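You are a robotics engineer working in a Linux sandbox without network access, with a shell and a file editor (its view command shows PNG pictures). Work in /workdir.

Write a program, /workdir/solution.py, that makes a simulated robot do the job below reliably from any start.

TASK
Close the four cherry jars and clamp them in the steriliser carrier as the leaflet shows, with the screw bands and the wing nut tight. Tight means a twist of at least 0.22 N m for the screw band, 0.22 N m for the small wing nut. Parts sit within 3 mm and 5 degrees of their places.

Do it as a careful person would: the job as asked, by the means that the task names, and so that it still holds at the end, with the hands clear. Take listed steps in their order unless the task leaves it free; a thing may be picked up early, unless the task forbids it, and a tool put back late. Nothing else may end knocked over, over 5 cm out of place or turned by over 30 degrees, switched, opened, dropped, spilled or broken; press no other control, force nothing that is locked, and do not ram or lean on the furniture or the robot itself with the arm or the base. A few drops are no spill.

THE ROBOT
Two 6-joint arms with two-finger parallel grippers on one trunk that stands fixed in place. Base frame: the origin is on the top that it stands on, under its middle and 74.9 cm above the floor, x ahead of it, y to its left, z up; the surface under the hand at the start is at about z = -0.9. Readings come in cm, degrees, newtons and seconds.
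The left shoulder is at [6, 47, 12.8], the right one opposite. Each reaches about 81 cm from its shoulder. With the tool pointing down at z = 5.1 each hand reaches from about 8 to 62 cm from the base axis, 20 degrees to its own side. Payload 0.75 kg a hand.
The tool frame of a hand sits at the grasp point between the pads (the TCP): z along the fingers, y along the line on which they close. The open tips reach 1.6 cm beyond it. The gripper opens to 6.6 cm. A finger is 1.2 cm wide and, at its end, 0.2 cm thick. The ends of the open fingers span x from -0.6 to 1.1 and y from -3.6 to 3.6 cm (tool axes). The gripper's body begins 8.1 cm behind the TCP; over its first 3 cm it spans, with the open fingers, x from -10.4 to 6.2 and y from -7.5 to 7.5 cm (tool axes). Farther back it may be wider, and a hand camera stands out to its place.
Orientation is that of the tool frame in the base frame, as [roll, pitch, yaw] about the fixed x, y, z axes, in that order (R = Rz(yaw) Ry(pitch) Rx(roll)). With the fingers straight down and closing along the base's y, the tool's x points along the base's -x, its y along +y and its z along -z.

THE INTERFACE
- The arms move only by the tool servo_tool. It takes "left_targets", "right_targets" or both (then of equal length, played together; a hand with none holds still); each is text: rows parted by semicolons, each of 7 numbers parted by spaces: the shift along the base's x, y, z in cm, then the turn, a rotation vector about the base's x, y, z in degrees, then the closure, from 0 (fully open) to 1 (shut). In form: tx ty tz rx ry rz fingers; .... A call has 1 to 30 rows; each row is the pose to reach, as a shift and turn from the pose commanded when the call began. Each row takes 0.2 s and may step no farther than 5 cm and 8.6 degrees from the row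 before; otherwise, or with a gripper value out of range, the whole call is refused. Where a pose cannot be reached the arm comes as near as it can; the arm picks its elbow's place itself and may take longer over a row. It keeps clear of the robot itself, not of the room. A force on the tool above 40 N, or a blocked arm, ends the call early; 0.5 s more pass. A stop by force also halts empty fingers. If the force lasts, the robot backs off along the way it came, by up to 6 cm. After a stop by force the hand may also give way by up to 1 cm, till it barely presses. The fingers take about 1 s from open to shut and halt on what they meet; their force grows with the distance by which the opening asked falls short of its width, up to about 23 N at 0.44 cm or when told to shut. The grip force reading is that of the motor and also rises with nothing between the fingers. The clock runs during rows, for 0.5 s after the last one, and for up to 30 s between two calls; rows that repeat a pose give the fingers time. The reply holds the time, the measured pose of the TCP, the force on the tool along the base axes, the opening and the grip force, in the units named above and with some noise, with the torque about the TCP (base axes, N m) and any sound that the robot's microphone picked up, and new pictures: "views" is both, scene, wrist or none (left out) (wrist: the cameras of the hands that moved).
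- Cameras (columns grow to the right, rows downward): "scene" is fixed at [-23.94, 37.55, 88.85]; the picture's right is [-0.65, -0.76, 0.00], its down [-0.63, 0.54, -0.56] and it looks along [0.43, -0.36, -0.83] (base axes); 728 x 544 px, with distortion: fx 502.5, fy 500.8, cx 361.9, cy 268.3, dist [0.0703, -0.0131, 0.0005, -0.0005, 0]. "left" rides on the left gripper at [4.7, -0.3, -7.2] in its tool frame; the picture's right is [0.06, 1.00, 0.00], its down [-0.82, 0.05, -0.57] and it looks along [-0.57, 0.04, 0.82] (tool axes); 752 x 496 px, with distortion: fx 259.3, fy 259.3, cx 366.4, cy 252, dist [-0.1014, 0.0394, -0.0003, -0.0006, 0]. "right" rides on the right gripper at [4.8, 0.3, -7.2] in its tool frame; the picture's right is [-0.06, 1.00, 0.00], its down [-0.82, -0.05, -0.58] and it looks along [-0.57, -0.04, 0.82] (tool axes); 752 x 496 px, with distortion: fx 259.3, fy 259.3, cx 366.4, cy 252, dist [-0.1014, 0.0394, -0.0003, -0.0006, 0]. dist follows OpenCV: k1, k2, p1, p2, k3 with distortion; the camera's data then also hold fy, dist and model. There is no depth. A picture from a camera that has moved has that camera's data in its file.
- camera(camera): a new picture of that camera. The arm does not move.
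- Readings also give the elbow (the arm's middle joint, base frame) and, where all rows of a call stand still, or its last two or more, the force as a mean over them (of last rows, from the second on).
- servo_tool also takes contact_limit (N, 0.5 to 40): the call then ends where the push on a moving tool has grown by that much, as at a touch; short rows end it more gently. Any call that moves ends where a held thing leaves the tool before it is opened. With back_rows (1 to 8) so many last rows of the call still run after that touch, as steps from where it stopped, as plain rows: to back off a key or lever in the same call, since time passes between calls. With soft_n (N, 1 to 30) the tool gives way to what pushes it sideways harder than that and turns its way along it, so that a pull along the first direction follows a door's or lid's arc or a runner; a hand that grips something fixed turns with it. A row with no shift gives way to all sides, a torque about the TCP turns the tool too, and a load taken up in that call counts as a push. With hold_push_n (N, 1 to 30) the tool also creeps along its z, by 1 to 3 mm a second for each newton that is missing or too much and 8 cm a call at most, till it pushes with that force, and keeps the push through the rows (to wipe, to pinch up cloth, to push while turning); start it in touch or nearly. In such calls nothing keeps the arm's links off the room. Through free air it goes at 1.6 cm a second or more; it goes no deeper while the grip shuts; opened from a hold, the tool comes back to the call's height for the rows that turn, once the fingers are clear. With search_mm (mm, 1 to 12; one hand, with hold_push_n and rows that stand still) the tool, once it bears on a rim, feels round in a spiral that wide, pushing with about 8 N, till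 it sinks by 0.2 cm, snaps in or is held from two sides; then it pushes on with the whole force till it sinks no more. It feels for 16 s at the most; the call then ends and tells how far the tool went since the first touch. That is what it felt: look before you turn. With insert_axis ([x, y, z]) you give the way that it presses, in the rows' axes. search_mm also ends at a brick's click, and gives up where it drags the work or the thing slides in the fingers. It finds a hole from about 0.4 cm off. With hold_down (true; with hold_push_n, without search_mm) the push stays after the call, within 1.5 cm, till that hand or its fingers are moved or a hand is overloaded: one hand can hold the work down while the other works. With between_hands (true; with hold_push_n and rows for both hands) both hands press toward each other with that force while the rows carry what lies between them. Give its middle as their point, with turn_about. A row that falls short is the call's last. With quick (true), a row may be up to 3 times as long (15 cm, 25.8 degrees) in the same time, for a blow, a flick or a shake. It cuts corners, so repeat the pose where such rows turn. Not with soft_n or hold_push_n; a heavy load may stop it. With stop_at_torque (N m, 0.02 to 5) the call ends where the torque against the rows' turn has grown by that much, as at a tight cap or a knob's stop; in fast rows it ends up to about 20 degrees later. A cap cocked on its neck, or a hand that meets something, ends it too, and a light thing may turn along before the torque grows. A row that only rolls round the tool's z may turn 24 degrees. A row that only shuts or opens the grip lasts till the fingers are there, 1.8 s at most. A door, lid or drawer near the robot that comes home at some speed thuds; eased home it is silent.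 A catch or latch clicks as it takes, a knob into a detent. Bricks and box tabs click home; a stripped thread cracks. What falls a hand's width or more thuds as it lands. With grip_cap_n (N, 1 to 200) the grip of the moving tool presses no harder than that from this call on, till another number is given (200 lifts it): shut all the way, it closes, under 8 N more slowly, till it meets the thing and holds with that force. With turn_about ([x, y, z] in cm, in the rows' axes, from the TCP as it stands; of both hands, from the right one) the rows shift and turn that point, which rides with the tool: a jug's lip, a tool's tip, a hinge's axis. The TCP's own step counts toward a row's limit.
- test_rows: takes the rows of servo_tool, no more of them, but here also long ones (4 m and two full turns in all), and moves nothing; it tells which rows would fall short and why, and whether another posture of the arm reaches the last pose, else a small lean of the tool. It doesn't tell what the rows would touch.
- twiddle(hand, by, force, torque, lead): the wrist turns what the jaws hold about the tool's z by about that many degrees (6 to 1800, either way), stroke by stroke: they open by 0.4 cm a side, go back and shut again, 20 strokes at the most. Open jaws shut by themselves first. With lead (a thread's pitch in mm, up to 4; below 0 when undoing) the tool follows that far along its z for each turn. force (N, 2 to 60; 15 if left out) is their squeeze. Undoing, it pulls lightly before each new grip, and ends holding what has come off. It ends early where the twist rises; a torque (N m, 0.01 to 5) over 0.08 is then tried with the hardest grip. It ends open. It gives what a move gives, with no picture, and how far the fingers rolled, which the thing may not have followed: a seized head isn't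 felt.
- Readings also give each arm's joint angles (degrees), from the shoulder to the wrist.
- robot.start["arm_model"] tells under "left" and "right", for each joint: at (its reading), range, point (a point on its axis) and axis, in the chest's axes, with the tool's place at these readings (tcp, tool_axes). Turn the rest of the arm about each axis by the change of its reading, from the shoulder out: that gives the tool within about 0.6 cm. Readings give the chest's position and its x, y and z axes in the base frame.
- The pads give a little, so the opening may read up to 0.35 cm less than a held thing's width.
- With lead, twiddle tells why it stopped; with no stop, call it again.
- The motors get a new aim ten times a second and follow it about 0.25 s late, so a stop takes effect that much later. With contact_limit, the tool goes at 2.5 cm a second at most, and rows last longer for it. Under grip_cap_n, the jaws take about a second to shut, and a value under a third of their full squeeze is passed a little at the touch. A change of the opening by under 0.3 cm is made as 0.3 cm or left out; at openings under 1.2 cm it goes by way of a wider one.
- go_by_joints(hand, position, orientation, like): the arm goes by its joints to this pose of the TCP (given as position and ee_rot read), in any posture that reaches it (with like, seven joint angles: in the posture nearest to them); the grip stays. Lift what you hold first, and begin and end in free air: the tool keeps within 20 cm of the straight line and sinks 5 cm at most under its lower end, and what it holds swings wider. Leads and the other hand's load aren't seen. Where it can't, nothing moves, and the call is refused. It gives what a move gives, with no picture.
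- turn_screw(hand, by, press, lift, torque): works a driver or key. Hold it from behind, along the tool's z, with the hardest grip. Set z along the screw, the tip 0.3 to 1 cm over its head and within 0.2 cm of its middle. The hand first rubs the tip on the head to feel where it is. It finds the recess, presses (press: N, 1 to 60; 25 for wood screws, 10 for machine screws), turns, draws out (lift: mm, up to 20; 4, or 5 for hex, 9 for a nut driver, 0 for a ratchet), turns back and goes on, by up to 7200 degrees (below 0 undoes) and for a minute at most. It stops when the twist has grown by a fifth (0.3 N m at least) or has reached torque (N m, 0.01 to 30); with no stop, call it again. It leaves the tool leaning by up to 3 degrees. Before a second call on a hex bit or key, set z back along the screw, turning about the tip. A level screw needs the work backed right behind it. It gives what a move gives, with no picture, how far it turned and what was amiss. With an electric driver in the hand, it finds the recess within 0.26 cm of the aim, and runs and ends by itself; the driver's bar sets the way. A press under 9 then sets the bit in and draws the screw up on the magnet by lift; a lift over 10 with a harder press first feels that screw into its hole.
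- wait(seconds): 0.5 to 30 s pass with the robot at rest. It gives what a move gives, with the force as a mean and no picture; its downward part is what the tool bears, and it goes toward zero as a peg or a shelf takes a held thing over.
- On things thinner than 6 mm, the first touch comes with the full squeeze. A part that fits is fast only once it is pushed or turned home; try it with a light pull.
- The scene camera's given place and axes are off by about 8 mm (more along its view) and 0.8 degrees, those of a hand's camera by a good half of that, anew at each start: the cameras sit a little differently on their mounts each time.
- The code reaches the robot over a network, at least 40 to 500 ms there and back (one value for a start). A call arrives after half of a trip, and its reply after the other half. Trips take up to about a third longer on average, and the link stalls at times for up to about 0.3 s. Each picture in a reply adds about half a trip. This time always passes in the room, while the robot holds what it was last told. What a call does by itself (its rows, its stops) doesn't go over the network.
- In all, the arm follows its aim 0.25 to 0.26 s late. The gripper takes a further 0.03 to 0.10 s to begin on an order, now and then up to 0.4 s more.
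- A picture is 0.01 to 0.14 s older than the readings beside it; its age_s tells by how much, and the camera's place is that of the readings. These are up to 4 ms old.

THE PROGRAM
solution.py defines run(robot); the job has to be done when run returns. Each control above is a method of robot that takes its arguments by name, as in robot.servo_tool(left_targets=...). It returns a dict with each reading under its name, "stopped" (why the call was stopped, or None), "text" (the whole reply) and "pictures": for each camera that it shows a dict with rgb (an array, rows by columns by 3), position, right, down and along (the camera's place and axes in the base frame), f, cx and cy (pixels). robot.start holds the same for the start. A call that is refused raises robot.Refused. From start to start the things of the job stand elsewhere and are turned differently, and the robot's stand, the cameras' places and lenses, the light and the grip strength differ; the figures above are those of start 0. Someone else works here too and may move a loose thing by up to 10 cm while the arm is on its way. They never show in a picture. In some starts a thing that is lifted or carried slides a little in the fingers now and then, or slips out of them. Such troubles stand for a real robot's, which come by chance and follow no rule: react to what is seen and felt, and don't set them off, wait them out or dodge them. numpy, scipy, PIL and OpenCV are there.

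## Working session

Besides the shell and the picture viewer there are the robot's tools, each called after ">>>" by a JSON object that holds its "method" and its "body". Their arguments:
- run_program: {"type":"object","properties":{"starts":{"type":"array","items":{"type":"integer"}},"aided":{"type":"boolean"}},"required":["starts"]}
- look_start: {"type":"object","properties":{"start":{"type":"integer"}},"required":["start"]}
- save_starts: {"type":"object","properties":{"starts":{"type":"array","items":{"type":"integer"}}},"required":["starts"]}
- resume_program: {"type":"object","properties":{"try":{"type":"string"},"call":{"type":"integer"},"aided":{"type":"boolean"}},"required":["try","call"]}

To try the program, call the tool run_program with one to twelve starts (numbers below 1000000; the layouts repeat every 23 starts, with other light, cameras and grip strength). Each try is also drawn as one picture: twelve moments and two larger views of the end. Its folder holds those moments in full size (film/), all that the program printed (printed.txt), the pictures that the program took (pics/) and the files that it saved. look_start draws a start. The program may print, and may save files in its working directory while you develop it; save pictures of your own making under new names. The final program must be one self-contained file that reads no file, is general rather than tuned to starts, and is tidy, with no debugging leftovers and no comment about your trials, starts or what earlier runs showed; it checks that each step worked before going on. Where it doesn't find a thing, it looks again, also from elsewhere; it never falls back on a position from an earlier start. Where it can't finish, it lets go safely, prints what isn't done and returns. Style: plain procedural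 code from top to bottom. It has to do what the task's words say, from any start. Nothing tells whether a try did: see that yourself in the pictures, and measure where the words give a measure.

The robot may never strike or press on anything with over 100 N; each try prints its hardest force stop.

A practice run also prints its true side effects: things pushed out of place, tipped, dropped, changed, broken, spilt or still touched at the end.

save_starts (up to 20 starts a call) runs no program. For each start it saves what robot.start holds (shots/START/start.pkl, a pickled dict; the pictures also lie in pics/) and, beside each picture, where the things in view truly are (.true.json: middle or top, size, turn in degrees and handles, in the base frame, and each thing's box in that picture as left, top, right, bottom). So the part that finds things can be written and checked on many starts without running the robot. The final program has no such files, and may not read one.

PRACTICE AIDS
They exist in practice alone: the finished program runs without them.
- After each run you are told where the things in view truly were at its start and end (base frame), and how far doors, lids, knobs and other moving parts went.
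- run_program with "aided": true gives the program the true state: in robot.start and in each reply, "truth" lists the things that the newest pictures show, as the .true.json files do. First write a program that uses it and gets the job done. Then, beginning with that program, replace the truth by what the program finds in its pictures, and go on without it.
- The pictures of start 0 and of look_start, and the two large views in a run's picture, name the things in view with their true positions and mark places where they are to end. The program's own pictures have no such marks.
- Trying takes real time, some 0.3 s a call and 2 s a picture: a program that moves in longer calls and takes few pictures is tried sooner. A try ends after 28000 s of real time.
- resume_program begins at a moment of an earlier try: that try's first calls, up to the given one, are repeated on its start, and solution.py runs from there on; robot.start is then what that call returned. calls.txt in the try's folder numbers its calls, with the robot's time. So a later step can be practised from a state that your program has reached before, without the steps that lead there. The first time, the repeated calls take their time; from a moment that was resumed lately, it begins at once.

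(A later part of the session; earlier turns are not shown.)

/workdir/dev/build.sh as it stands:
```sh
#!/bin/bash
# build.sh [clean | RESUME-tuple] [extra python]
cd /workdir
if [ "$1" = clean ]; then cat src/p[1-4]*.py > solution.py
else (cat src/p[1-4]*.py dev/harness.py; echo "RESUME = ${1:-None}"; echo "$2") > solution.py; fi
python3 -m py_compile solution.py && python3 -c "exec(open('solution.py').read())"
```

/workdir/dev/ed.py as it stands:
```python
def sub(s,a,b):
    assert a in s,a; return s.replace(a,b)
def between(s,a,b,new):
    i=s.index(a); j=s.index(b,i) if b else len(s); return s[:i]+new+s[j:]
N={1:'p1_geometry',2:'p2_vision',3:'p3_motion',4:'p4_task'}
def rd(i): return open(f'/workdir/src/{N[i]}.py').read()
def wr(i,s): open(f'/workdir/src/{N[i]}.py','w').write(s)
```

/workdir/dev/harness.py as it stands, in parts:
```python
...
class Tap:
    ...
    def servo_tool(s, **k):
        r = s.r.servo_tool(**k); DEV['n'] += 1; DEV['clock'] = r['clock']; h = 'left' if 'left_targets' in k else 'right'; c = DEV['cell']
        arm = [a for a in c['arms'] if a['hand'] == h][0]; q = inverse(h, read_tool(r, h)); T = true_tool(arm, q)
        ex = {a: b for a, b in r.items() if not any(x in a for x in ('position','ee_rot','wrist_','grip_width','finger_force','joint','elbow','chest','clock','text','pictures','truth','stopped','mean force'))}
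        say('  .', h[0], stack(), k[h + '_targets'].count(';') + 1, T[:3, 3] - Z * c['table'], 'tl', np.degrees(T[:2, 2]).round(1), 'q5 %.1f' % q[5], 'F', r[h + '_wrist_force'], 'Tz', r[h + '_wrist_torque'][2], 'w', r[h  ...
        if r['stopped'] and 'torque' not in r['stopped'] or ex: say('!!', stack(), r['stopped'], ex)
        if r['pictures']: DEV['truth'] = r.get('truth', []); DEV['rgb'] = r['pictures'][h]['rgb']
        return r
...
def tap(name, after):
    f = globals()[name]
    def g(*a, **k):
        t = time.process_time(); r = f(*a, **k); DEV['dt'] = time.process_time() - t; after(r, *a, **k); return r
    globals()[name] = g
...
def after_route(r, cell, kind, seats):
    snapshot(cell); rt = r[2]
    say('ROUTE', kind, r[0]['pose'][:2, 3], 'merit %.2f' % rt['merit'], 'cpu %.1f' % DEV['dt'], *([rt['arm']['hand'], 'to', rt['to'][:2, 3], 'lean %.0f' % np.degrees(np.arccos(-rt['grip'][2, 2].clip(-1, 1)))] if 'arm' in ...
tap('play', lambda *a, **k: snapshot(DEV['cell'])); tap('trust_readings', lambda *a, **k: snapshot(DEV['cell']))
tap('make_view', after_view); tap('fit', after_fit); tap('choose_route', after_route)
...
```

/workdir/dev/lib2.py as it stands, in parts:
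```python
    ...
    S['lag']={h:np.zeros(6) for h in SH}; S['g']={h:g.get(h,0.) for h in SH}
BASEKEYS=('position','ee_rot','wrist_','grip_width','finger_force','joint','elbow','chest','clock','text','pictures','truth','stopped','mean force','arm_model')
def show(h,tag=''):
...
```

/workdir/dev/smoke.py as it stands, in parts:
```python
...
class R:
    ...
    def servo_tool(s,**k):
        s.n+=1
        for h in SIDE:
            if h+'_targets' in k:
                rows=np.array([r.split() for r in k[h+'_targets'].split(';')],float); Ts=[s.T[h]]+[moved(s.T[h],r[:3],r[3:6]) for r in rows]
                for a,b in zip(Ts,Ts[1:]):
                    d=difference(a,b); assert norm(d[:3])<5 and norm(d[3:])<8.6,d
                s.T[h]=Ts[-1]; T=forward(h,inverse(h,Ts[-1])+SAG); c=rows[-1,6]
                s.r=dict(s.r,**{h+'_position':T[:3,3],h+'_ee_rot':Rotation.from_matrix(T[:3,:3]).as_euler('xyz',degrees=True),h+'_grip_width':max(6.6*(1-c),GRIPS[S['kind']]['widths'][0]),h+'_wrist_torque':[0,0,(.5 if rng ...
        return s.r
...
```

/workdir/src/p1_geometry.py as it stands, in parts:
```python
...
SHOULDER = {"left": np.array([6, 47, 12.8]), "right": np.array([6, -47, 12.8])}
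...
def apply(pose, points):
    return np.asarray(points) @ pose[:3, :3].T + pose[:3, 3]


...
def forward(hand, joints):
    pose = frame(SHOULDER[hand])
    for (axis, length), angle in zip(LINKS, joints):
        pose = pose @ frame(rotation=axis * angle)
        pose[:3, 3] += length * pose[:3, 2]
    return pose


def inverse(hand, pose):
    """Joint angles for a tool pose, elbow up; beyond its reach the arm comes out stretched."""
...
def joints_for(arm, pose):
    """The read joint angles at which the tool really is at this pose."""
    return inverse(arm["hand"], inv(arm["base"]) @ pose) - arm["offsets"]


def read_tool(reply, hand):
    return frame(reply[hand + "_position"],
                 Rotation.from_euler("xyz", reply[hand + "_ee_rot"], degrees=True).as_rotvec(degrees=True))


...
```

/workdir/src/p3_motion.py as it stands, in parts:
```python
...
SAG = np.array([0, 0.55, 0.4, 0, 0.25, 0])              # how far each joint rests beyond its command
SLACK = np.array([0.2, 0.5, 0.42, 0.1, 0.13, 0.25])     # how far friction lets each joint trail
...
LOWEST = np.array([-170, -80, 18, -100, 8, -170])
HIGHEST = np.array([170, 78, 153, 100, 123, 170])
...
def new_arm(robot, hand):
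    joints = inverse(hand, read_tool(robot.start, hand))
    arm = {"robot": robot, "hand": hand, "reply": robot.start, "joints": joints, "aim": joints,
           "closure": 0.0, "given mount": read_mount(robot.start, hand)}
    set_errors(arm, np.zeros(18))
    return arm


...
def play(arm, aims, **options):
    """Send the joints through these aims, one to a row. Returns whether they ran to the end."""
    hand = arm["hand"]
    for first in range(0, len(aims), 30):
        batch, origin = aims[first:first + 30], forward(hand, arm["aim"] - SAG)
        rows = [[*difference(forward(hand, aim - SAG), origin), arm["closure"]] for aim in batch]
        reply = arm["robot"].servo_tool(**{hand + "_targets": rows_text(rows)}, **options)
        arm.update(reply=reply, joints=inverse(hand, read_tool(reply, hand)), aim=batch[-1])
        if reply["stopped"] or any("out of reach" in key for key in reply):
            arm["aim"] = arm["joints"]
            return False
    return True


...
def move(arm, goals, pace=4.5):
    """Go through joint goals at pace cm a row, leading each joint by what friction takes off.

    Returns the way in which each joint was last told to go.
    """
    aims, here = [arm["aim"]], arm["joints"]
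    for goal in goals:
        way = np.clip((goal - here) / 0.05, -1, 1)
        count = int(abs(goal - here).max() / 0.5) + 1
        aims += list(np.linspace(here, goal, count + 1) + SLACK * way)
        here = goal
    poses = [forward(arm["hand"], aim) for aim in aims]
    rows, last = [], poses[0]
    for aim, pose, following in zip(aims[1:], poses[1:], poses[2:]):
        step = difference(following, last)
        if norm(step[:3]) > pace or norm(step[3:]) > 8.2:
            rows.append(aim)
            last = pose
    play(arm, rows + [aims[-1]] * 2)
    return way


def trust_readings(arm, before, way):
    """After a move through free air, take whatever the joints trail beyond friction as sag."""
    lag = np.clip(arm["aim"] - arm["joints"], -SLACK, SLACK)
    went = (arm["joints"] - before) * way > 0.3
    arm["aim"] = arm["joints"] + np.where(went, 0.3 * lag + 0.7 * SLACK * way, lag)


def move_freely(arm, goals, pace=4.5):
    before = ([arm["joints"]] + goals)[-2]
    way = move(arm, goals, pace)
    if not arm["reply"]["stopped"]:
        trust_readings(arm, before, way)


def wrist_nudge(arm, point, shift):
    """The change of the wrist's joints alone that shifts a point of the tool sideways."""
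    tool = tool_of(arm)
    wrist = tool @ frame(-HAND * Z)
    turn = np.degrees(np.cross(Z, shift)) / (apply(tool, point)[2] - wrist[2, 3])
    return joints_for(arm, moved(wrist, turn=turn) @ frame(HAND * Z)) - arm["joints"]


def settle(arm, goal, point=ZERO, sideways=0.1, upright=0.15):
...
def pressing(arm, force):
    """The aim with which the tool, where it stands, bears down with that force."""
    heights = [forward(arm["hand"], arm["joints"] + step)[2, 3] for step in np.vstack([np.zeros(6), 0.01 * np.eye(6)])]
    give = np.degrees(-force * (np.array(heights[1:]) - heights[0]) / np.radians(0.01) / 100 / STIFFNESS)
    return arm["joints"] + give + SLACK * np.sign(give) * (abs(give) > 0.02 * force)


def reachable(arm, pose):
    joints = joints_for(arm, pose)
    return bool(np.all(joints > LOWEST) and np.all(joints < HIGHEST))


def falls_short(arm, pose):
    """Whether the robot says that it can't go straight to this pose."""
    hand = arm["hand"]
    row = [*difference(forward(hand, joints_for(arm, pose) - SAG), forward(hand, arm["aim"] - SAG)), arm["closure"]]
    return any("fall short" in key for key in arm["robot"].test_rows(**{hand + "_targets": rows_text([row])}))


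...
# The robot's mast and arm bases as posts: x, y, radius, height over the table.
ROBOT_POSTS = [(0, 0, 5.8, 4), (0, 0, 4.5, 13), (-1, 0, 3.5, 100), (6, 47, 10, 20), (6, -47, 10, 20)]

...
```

```bash
cd /workdir && pkill -f t12.py; python3 - <<'E'
exec(open('dev/ed.py').read())
s=rd(3)
s=sub(s,"(6, 47, 10, 20), (6, -47, 10, 20)]","(6, 47, 8, 20), (6, -47, 8, 20)]")
s=between(s,"def reachable(","def falls_short(",'''def reachable(arm, pose):
    """Whether a pose is within the joints' ranges and keeps the hand off the arm's own base."""
    joints = joints_for(arm, pose)
    body = apply(pose, [(x, y, -9) for x in (-4.3, 0, 3.6) for y in (-7.5, -3.7, 0, 3.7, 7.5)]) - SHOULDER[arm["hand"]]
    return bool(np.all(joints > LOWEST) and np.all(joints < HIGHEST) and norm(body[:, :2], axis=1).min() > 10)


''')
s=sub(s,'''"closure": 0.0, "given''','''"closure": 0.0, "slack": SLACK, "way": np.zeros(6), "given''')
s=sub(s,"np.linspace(here, goal, count + 1) + SLACK * way)",'np.linspace(here, goal, count + 1) + arm["slack"] * way)')
s=sub(s,'''    """Go through joint goals at pace cm a row, leading each joint by what friction takes off.

    Returns the way in which each joint was last told to go.
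    """''','''    """Go through joint goals at pace cm a row, leading each joint by what friction takes off."""''')
s=sub(s,'''    play(arm, rows + [aims[-1]] * 2)
    return way
''','''    play(arm, rows + [aims[-1]] * 2)
    arm["way"] = way
''')
s=sub(s,"aim=batch[-1])","aim=batch[-1], way=arm[\"way\"] * (batch[-1] == arm[\"aim\"]))")
s=sub(s,'''        arm.update(reply=reply, joints=inverse(hand, read_tool(reply, hand)), aim=batch[-1], way=arm["way"] * (batch[-1] == arm["aim"]))''','''        arm["way"] = arm["way"] * (batch[-1] == arm["aim"])
        arm.update(reply=reply, joints=inverse(hand, read_tool(reply, hand)), aim=batch[-1])''')
s=between(s,"def trust_readings(","def wrist_nudge(",'''def move_freely(arm, goals, pace=4.5):
    """Move through free air, and learn the joints' friction and sag from where they come to rest."""
    before, last_way = ([arm["joints"]] + goals)[-2], arm["way"]
    move(arm, goals, pace)
    if arm["reply"]["stopped"]:
        return
    way = arm["way"]
    overshoot = np.clip((arm["joints"] - goals[-1]) * way, -1, 1) * (way * last_way < -0.9) * (len(goals) == 1)
    slack = arm["slack"] = np.clip(arm["slack"] - 0.12 * overshoot, 0.4 * SLACK, 1.8 * SLACK)
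    lag = np.clip(arm["aim"] - arm["joints"], -slack, slack)
    went = (arm["joints"] - before) * way > 0.3
    arm["aim"] = arm["joints"] + np.where(went, 0.3 * lag + 0.7 * slack * way, lag)


''')
s=sub(s,"give + SLACK * np.sign",'give + arm["slack"] * np.sign')
wr(3,s)
h=open('dev/harness.py').read()
h=sub(h,"tap('trust_readings'","tap('move_freely'")
h=sub(h,"'stopped','mean force'","'stopped','mean force','arm_model'")
h=sub(h,"if 'arm' in rt else []))","+ [rt['arm']['slack']] if 'arm' in rt else []))")
open('dev/harness.py','w').write(h)
h=open('dev/smoke.py').read()
h=sub(h,"T=forward(h,inverse(h,Ts[-1])+SAG);","q=inverse(h,Ts[-1])+SAG; T=forward(h,np.clip(inverse(h,read_tool(s.r,h)),q-.6*SLACK,q+.6*SLACK));")
open('dev/smoke.py','w').write(h)
E
dev/build.sh None "def survey(cell): raise RuntimeError('survey')"; time OMP_NUM_THREADS=1 python3 dev/smoke.py 0;  grep "ROUTE\|!!" /tmp/trace.txt | tail -5 | cut -c1-150; cd dev; OMP_NUM_THREADS=1 python3 t12.py 0 1 2 3 4 6 7 8 9 10 11 12 13 14 15 16 17 18 19 20 21 22 > /tmp/t12.txt 2>&1 &
```

```text
Not done: survey
606 calls 724.4000000000101
136 t200 ROUTE stopper [ 28.6 -17.4] merit 2.98 cpu 3.2 right to [23.33 -0.51] lean 0 [0.2  0.5  0.42 0.1  0.13 0.25]
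156 t229 ROUTE stopper [ 9.7 12.1] merit 2.94 cpu 1.8 left to [31.27  8.31] lean 0 [0.2  0.46 0.34 0.1  0.11 0.23]
176 t256 ROUTE stopper [ 36.  -15.7] merit 2.93 cpu 1.0 right to [31.71 -0.07] lean 0 [0.2  0.5  0.42 0.1  0.13 0.25]
196 t282 ROUTE stopper [ 51.5 -11.2] merit 2.43 cpu 0.3 right to [22.89  7.87] lean 8 [0.2  0.5  0.42 0.1  0.13 0.25]
221 t313 ROUTE band [ 40.2 -28.8] merit 2.97 cpu 3.6 right to [23.33 -0.51] lean 0 [0.2  0.39 0.42 0.09 0.12 0.25]
real	0m21.221s
user	0m20.974s
sys	0m0.169s
```

```bash
cd /workdir; cat src/p1_geometry.py; cat src/p3_motion.py
```

```text
"""Close four cherry jars and clamp them in the steriliser carrier. Units: cm, degrees, newtons."""
import cv2
import numpy as np
from numpy.linalg import inv, norm
from scipy.optimize import least_squares, linear_sum_assignment
from scipy.signal import correlate
from scipy.spatial.transform import Rotation

X, Y, Z = np.eye(3)
ZERO = np.zeros(3)

# The robot.
SIDE = {"left": 1, "right": -1}
SHOULDER = {"left": np.array([6, 47, 12.8]), "right": np.array([6, -47, 12.8])}
UPPER_ARM, FOREARM, HAND = 30.594, 30.0, 20.0
LINKS = ((Z, 0), (Y, UPPER_ARM), (Y, FOREARM), (Z, 0), (Y, HAND), (Z, 0))
FULL_OPENING = 6.6


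# ---------------------------------------------------------------- frames and arm kinematics

def frame(position=ZERO, rotation=ZERO):
    """A 4 x 4 pose from a position and a rotation vector."""
    pose = np.eye(4)
    pose[:3, :3] = cv2.Rodrigues(np.radians(np.asarray(rotation, float)))[0]
    pose[:3, 3] = position
    return pose


def apply(pose, points):
    return np.asarray(points) @ pose[:3, :3].T + pose[:3, 3]


def difference(pose, base):
    """The shift and turn, in the outer axes, that lead from base to pose."""
    turn = Rotation.from_matrix(pose[:3, :3] @ base[:3, :3].T).as_rotvec(degrees=True)
    return np.r_[pose[:3, 3] - base[:3, 3], turn]


def moved(pose, shift=ZERO, turn=ZERO):
    """The pose shifted, and turned about its own origin, in the outer axes."""
    result = frame(rotation=turn) @ pose
    result[:3, 3] = pose[:3, 3] + shift
    return result


def wrap(angle, period=360):
    return (angle + period / 2) % period - period / 2


def bearing(vector):
    return np.degrees(np.arctan2(vector[1], vector[0]))


def direction(angle):
    angle = np.radians(angle)
    return np.stack([np.cos(angle), np.sin(angle), 0 * angle], -1)


def forward(hand, joints):
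    pose = frame(SHOULDER[hand])
    for (axis, length), angle in zip(LINKS, joints):
        pose = pose @ frame(rotation=axis * angle)
        pose[:3, 3] += length * pose[:3, 2]
    return pose


def inverse(hand, pose):
    """Joint angles for a tool pose, elbow up; beyond its reach the arm comes out stretched."""
    wrist = pose[:3, 3] - HAND * pose[:3, 2] - SHOULDER[hand]
    elbow = np.arccos(min((wrist @ wrist - UPPER_ARM ** 2 - FOREARM ** 2) / (2 * UPPER_ARM * FOREARM), 1))
    shoulder = (np.arctan2(norm(wrist[:2]), wrist[2])
                - np.arctan2(FOREARM * np.sin(elbow), UPPER_ARM + FOREARM * np.cos(elbow)))
    swing = np.arctan2(wrist[1], wrist[0])
    rest = Rotation.from_euler("ZY", [swing, shoulder + elbow]).inv() * Rotation.from_matrix(pose[:3, :3])
    return np.degrees(np.r_[swing, shoulder, elbow, rest.as_euler("ZYZ")])


def tool_pose(position, heading, along=-Z):
    """A tool pose with the fingers along a direction and the camera looking toward a heading."""
    axis = np.cross(-Z, along)
    lean = np.degrees(np.arctan2(norm(axis), -along[2]))
    return frame(position, axis * lean / max(norm(axis), 1e-9)) @ frame(rotation=Z * heading) @ frame(rotation=Y * 180)


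def true_tool(arm, joints):
    """Where the tool really is at these read joint angles."""
    return arm["base"] @ forward(arm["hand"], joints + arm["offsets"])


def joints_for(arm, pose):
    """The read joint angles at which the tool really is at this pose."""
    return inverse(arm["hand"], inv(arm["base"]) @ pose) - arm["offsets"]


def read_tool(reply, hand):
    return frame(reply[hand + "_position"],
                 Rotation.from_euler("xyz", reply[hand + "_ee_rot"], degrees=True).as_rotvec(degrees=True))


def read_mount(reply, hand):
    """The hand camera's given pose in the tool frame."""
    picture = reply["pictures"][hand]
    axes = Rotation.from_matrix(np.array([picture["right"], picture["down"], picture["along"]]).T)
    return inv(read_tool(reply, hand)) @ frame(picture["position"], axes.as_rotvec(degrees=True))


# ---------------------------------------------------------------- moving an arm

SAG = np.array([0, 0.55, 0.4, 0, 0.25, 0])              # how far each joint rests beyond its command
SLACK = np.array([0.2, 0.5, 0.42, 0.1, 0.13, 0.25])     # how far friction lets each joint trail
STIFFNESS = np.array([43, 265, 227, 78, 37, 10.4])      # N m per radian
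LOWEST = np.array([-170, -80, 18, -100, 8, -170])
HIGHEST = np.array([170, 78, 153, 100, 123, 170])
ROLL = np.eye(6)[5]


def new_arm(robot, hand):
    joints = inverse(hand, read_tool(robot.start, hand))
    arm = {"robot": robot, "hand": hand, "reply": robot.start, "joints": joints, "aim": joints,
           "closure": 0.0, "slack": SLACK, "way": np.zeros(6), "given mount": read_mount(robot.start, hand)}
    set_errors(arm, np.zeros(18))
    return arm


def reading(arm, name):
    return arm["reply"][arm["hand"] + "_" + name]


def tool_of(arm):
    return true_tool(arm, arm["joints"])


def rows_text(rows):
    return "; ".join(" ".join(f"{value:.3f}" for value in row) for row in rows)


def play(arm, aims, **options):
    """Send the joints through these aims, one to a row. Returns whether they ran to the end."""
    hand = arm["hand"]
    for first in range(0, len(aims), 30):
        batch, origin = aims[first:first + 30], forward(hand, arm["aim"] - SAG)
        rows = [[*difference(forward(hand, aim - SAG), origin), arm["closure"]] for aim in batch]
        reply = arm["robot"].servo_tool(**{hand + "_targets": rows_text(rows)}, **options)
        arm["way"] = arm["way"] * (batch[-1] == arm["aim"])
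        arm.update(reply=reply, joints=inverse(hand, read_tool(reply, hand)), aim=batch[-1])
        if reply["stopped"] or any("out of reach" in key for key in reply):
            arm["aim"] = arm["joints"]
            return False
    return True


def look(arm):
    play(arm, [arm["aim"]], views="wrist")
    return make_view(arm, arm["reply"])


def set_opening(arm, opening):
    arm["closure"] = max(1 - opening / FULL_OPENING, 0)
    play(arm, [arm["joints"]] * 2)
    play(arm, [arm["aim"]])


def move(arm, goals, pace=4.5):
    """Go through joint goals at pace cm a row, leading each joint by what friction takes off."""
    aims, here = [arm["aim"]], arm["joints"]
    for goal in goals:
        way = np.clip((goal - here) / 0.05, -1, 1)
        count = int(abs(goal - here).max() / 0.5) + 1
        aims += list(np.linspace(here, goal, count + 1) + arm["slack"] * way)
        here = goal
    poses = [forward(arm["hand"], aim) for aim in aims]
    rows, last = [], poses[0]
    for aim, pose, following in zip(aims[1:], poses[1:], poses[2:]):
        step = difference(following, last)
        if norm(step[:3]) > pace or norm(step[3:]) > 8.2:
            rows.append(aim)
            last = pose
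    play(arm, rows + [aims[-1]] * 2)
    arm["way"] = way


def move_freely(arm, goals, pace=4.5):
    """Move through free air, and learn the joints' friction and sag from where they come to rest."""
    before, last_way = ([arm["joints"]] + goals)[-2], arm["way"]
    move(arm, goals, pace)
    if arm["reply"]["stopped"]:
        return
    way = arm["way"]
    overshoot = np.clip((arm["joints"] - goals[-1]) * way, -1, 1) * (way * last_way < -0.9) * (len(goals) == 1)
    slack = arm["slack"] = np.clip(arm["slack"] - 0.12 * overshoot, 0.4 * SLACK, 1.8 * SLACK)
    lag = np.clip(arm["aim"] - arm["joints"], -slack, slack)
    went = (arm["joints"] - before) * way > 0.3
    arm["aim"] = arm["joints"] + np.where(went, 0.3 * lag + 0.7 * slack * way, lag)


def wrist_nudge(arm, point, shift):
    """The change of the wrist's joints alone that shifts a point of the tool sideways."""
    tool = tool_of(arm)
    wrist = tool @ frame(-HAND * Z)
    turn = np.degrees(np.cross(Z, shift)) / (apply(tool, point)[2] - wrist[2, 3])
    return joints_for(arm, moved(wrist, turn=turn) @ frame(HAND * Z)) - arm["joints"]


def settle(arm, goal, point=ZERO, sideways=0.1, upright=0.15):
    """Bring a point of the tool to where the goal pose puts it. Returns whether it got near."""
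    for attempt in range(9):
        miss = apply(goal, point) - apply(tool_of(arm), point)
        askew = norm(difference(goal, tool_of(arm))[3:]) > 1.0
        if askew or norm(miss[:2]) > 0.3 or abs(miss[2]) > upright * (1 + attempt / 8):
            move_freely(arm, [joints_for(arm, goal)], pace=1.5)
        elif norm(miss[:2]) > sideways * (1 + attempt / 8):
            move_freely(arm, [arm["joints"] + wrist_nudge(arm, point, miss)])
        else:
            return True
        if arm["reply"]["stopped"]:
            return False
    return norm(apply(goal, point) - apply(tool_of(arm), point)) < 0.4


def pressing(arm, force):
    """The aim with which the tool, where it stands, bears down with that force."""
    heights = [forward(arm["hand"], arm["joints"] + step)[2, 3] for step in np.vstack([np.zeros(6), 0.01 * np.eye(6)])]
    give = np.degrees(-force * (np.array(heights[1:]) - heights[0]) / np.radians(0.01) / 100 / STIFFNESS)
    return arm["joints"] + give + arm["slack"] * np.sign(give) * (abs(give) > 0.02 * force)


def reachable(arm, pose):
    """Whether a pose is within the joints' ranges and keeps the hand off the arm's own base."""
    joints = joints_for(arm, pose)
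    body = apply(pose, [(x, y, -9) for x in (-4.3, 0, 3.6) for y in (-7.5, -3.7, 0, 3.7, 7.5)]) - SHOULDER[arm["hand"]]
    return bool(np.all(joints > LOWEST) and np.all(joints < HIGHEST) and norm(body[:, :2], axis=1).min() > 10)


def falls_short(arm, pose):
    """Whether the robot says that it can't go straight to this pose."""
    hand = arm["hand"]
    row = [*difference(forward(hand, joints_for(arm, pose) - SAG), forward(hand, arm["aim"] - SAG)), arm["closure"]]
    return any("fall short" in key for key in arm["robot"].test_rows(**{hand + "_targets": rows_text([row])}))


def within_reach(arm, pose):
    """The joints for a pose, with the hand leaning toward its shoulder as far as the reach demands."""
    outward = direction(bearing(pose[:3, 3] - SHOULDER[arm["hand"]]))
    for lean in range(60):
        joints = joints_for(arm, moved(pose, turn=np.cross(outward, Z) * lean))
        if joints[2] > LOWEST[2]:
            break
    return np.clip(joints, LOWEST, HIGHEST)


# ---------------------------------------------------------------- keeping clear

# The robot's mast and arm bases as posts: x, y, radius, height over the table.
ROBOT_POSTS = [(0, 0, 5.8, 4), (0, 0, 4.5, 13), (-1, 0, 3.5, 100), (6, 47, 8, 20), (6, -47, 8, 20)]


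def hand_points():
    """Points on the open hand: fingers, camera and body."""
    points = []
    for share in np.linspace(0, 1, 9):
        z, back, front, thick = np.array([1.6, -0.3, 0.8, 0.25]) + share * np.array([-5.0, -1.2, 1.1, 2.0])
        points += [(x, side * y, z) for x in np.linspace(back, front, 4) for y in (2.7, 3.3 + thick) for side in (-1, 1)]
    points += [(x, side * y, -3.7) for x in np.linspace(-1.8, 2.2, 5) for y in np.linspace(3, 7.6, 6) for side in (-1, 1)]
    points += [(x, y, -6.0) for x in (3, 4, 5, 6, 7) for y in (-2.2, -1.1, 0, 1.1, 2.2)]
    points += [(x, y, -8.1) for x in np.linspace(-5, 6.2, 7) for y in np.linspace(-7.5, 7.5, 9)]
    points += [(x, y, -8.1) for x in (-10.4, -8.5, -6.7) for y in np.linspace(-4, 4, 5)]
    return np.array(points)


HAND_POINTS = hand_points()


def assembly(cell):
    """The carrier and what has been put into it."""
    return [{"kind": "carrier", "pose": cell["carrier"]}] + [
        {"kind": part["kind"], "pose": cell["carrier"] @ part["seat"]} for part in cell["placed"]]


def posts_of(cell, apart_from=None):
    """Everything that stands on the table as upright posts, but for those on one upright axis."""
    posts = [(x, y, radius, top + cell["table"]) for x, y, radius, top in ROBOT_POSTS]
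    for part in cell["loose"] + (assembly(cell) if "carrier" in cell else []):
        for x, y, _, radius, _, top in SHAPES[part["kind"]]["solids"]:
            x, y, top = apply(part["pose"], (x, y, top))
            if apart_from is None or norm(apart_from[:2] - (x, y)) > 1:
                posts.append((x, y, radius, top))
    return np.array(posts)


def clearance(tool, posts):
    points = apply(tool, HAND_POINTS)[:, None]
    beside, above = norm(points[..., :2] - posts[:, :2], axis=2) - posts[:, 2], points[..., 2] - posts[:, 3]
    return np.maximum(beside, above).min()


def upright_path(arm, pose, start, end):
    return [within_reach(arm, moved(pose, Z * (height - pose[2, 3])))
            for height in np.linspace(start, end, int(abs(end - start) / 2) + 2)]


def travel(cell, arm, goal, hanging=1.6):
    """Rise, cross over with what hangs under the tool clear of the rod, and come down on the goal."""
    height, here = cell["table"] + 14.8 + hanging, tool_of(arm)
    up = upright_path(arm, here, here[2, 3], max(height, here[2, 3]))
    down = upright_path(arm, goal, max(height, goal[2, 3]), goal[2, 3])
    posts, shares, crossings = posts_of(cell), np.linspace(0, 1, 13)[1:-1], []
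    for rolled in (shares, np.clip(2 * shares - 1, 0, 1), np.clip(2 * shares, 0, 1), np.clip(3 * shares - 1, 0, 1)):
        poses = [true_tool(arm, up[-1] + (down[0] - up[-1]) * ([share] * 5 + [roll])) for share, roll in zip(shares, rolled)]
        crossings.append([moved(pose, Z * max(height - pose[2, 3], 0)) for pose in poses])
    crossing = max(crossings, key=lambda poses: min(2, *(clearance(pose, posts) for pose in poses)))
    move_freely(arm, up[1:] + [within_reach(arm, pose) for pose in crossing] + down)
    return norm(tool_of(arm)[:3, 3] - goal[:3, 3]) < 2.5


def park(cell, arm):
    side = SIDE[arm["hand"]]
    goal = tool_pose((28, 42 * side, 28), -50 * side)
    if norm(tool_of(arm)[:3, 3] - goal[:3, 3]) > 5:
        travel(cell, arm, goal)


def make_room(cell, arm):
    for other in cell["arms"]:
        if other is not arm:
            park(cell, other)
```

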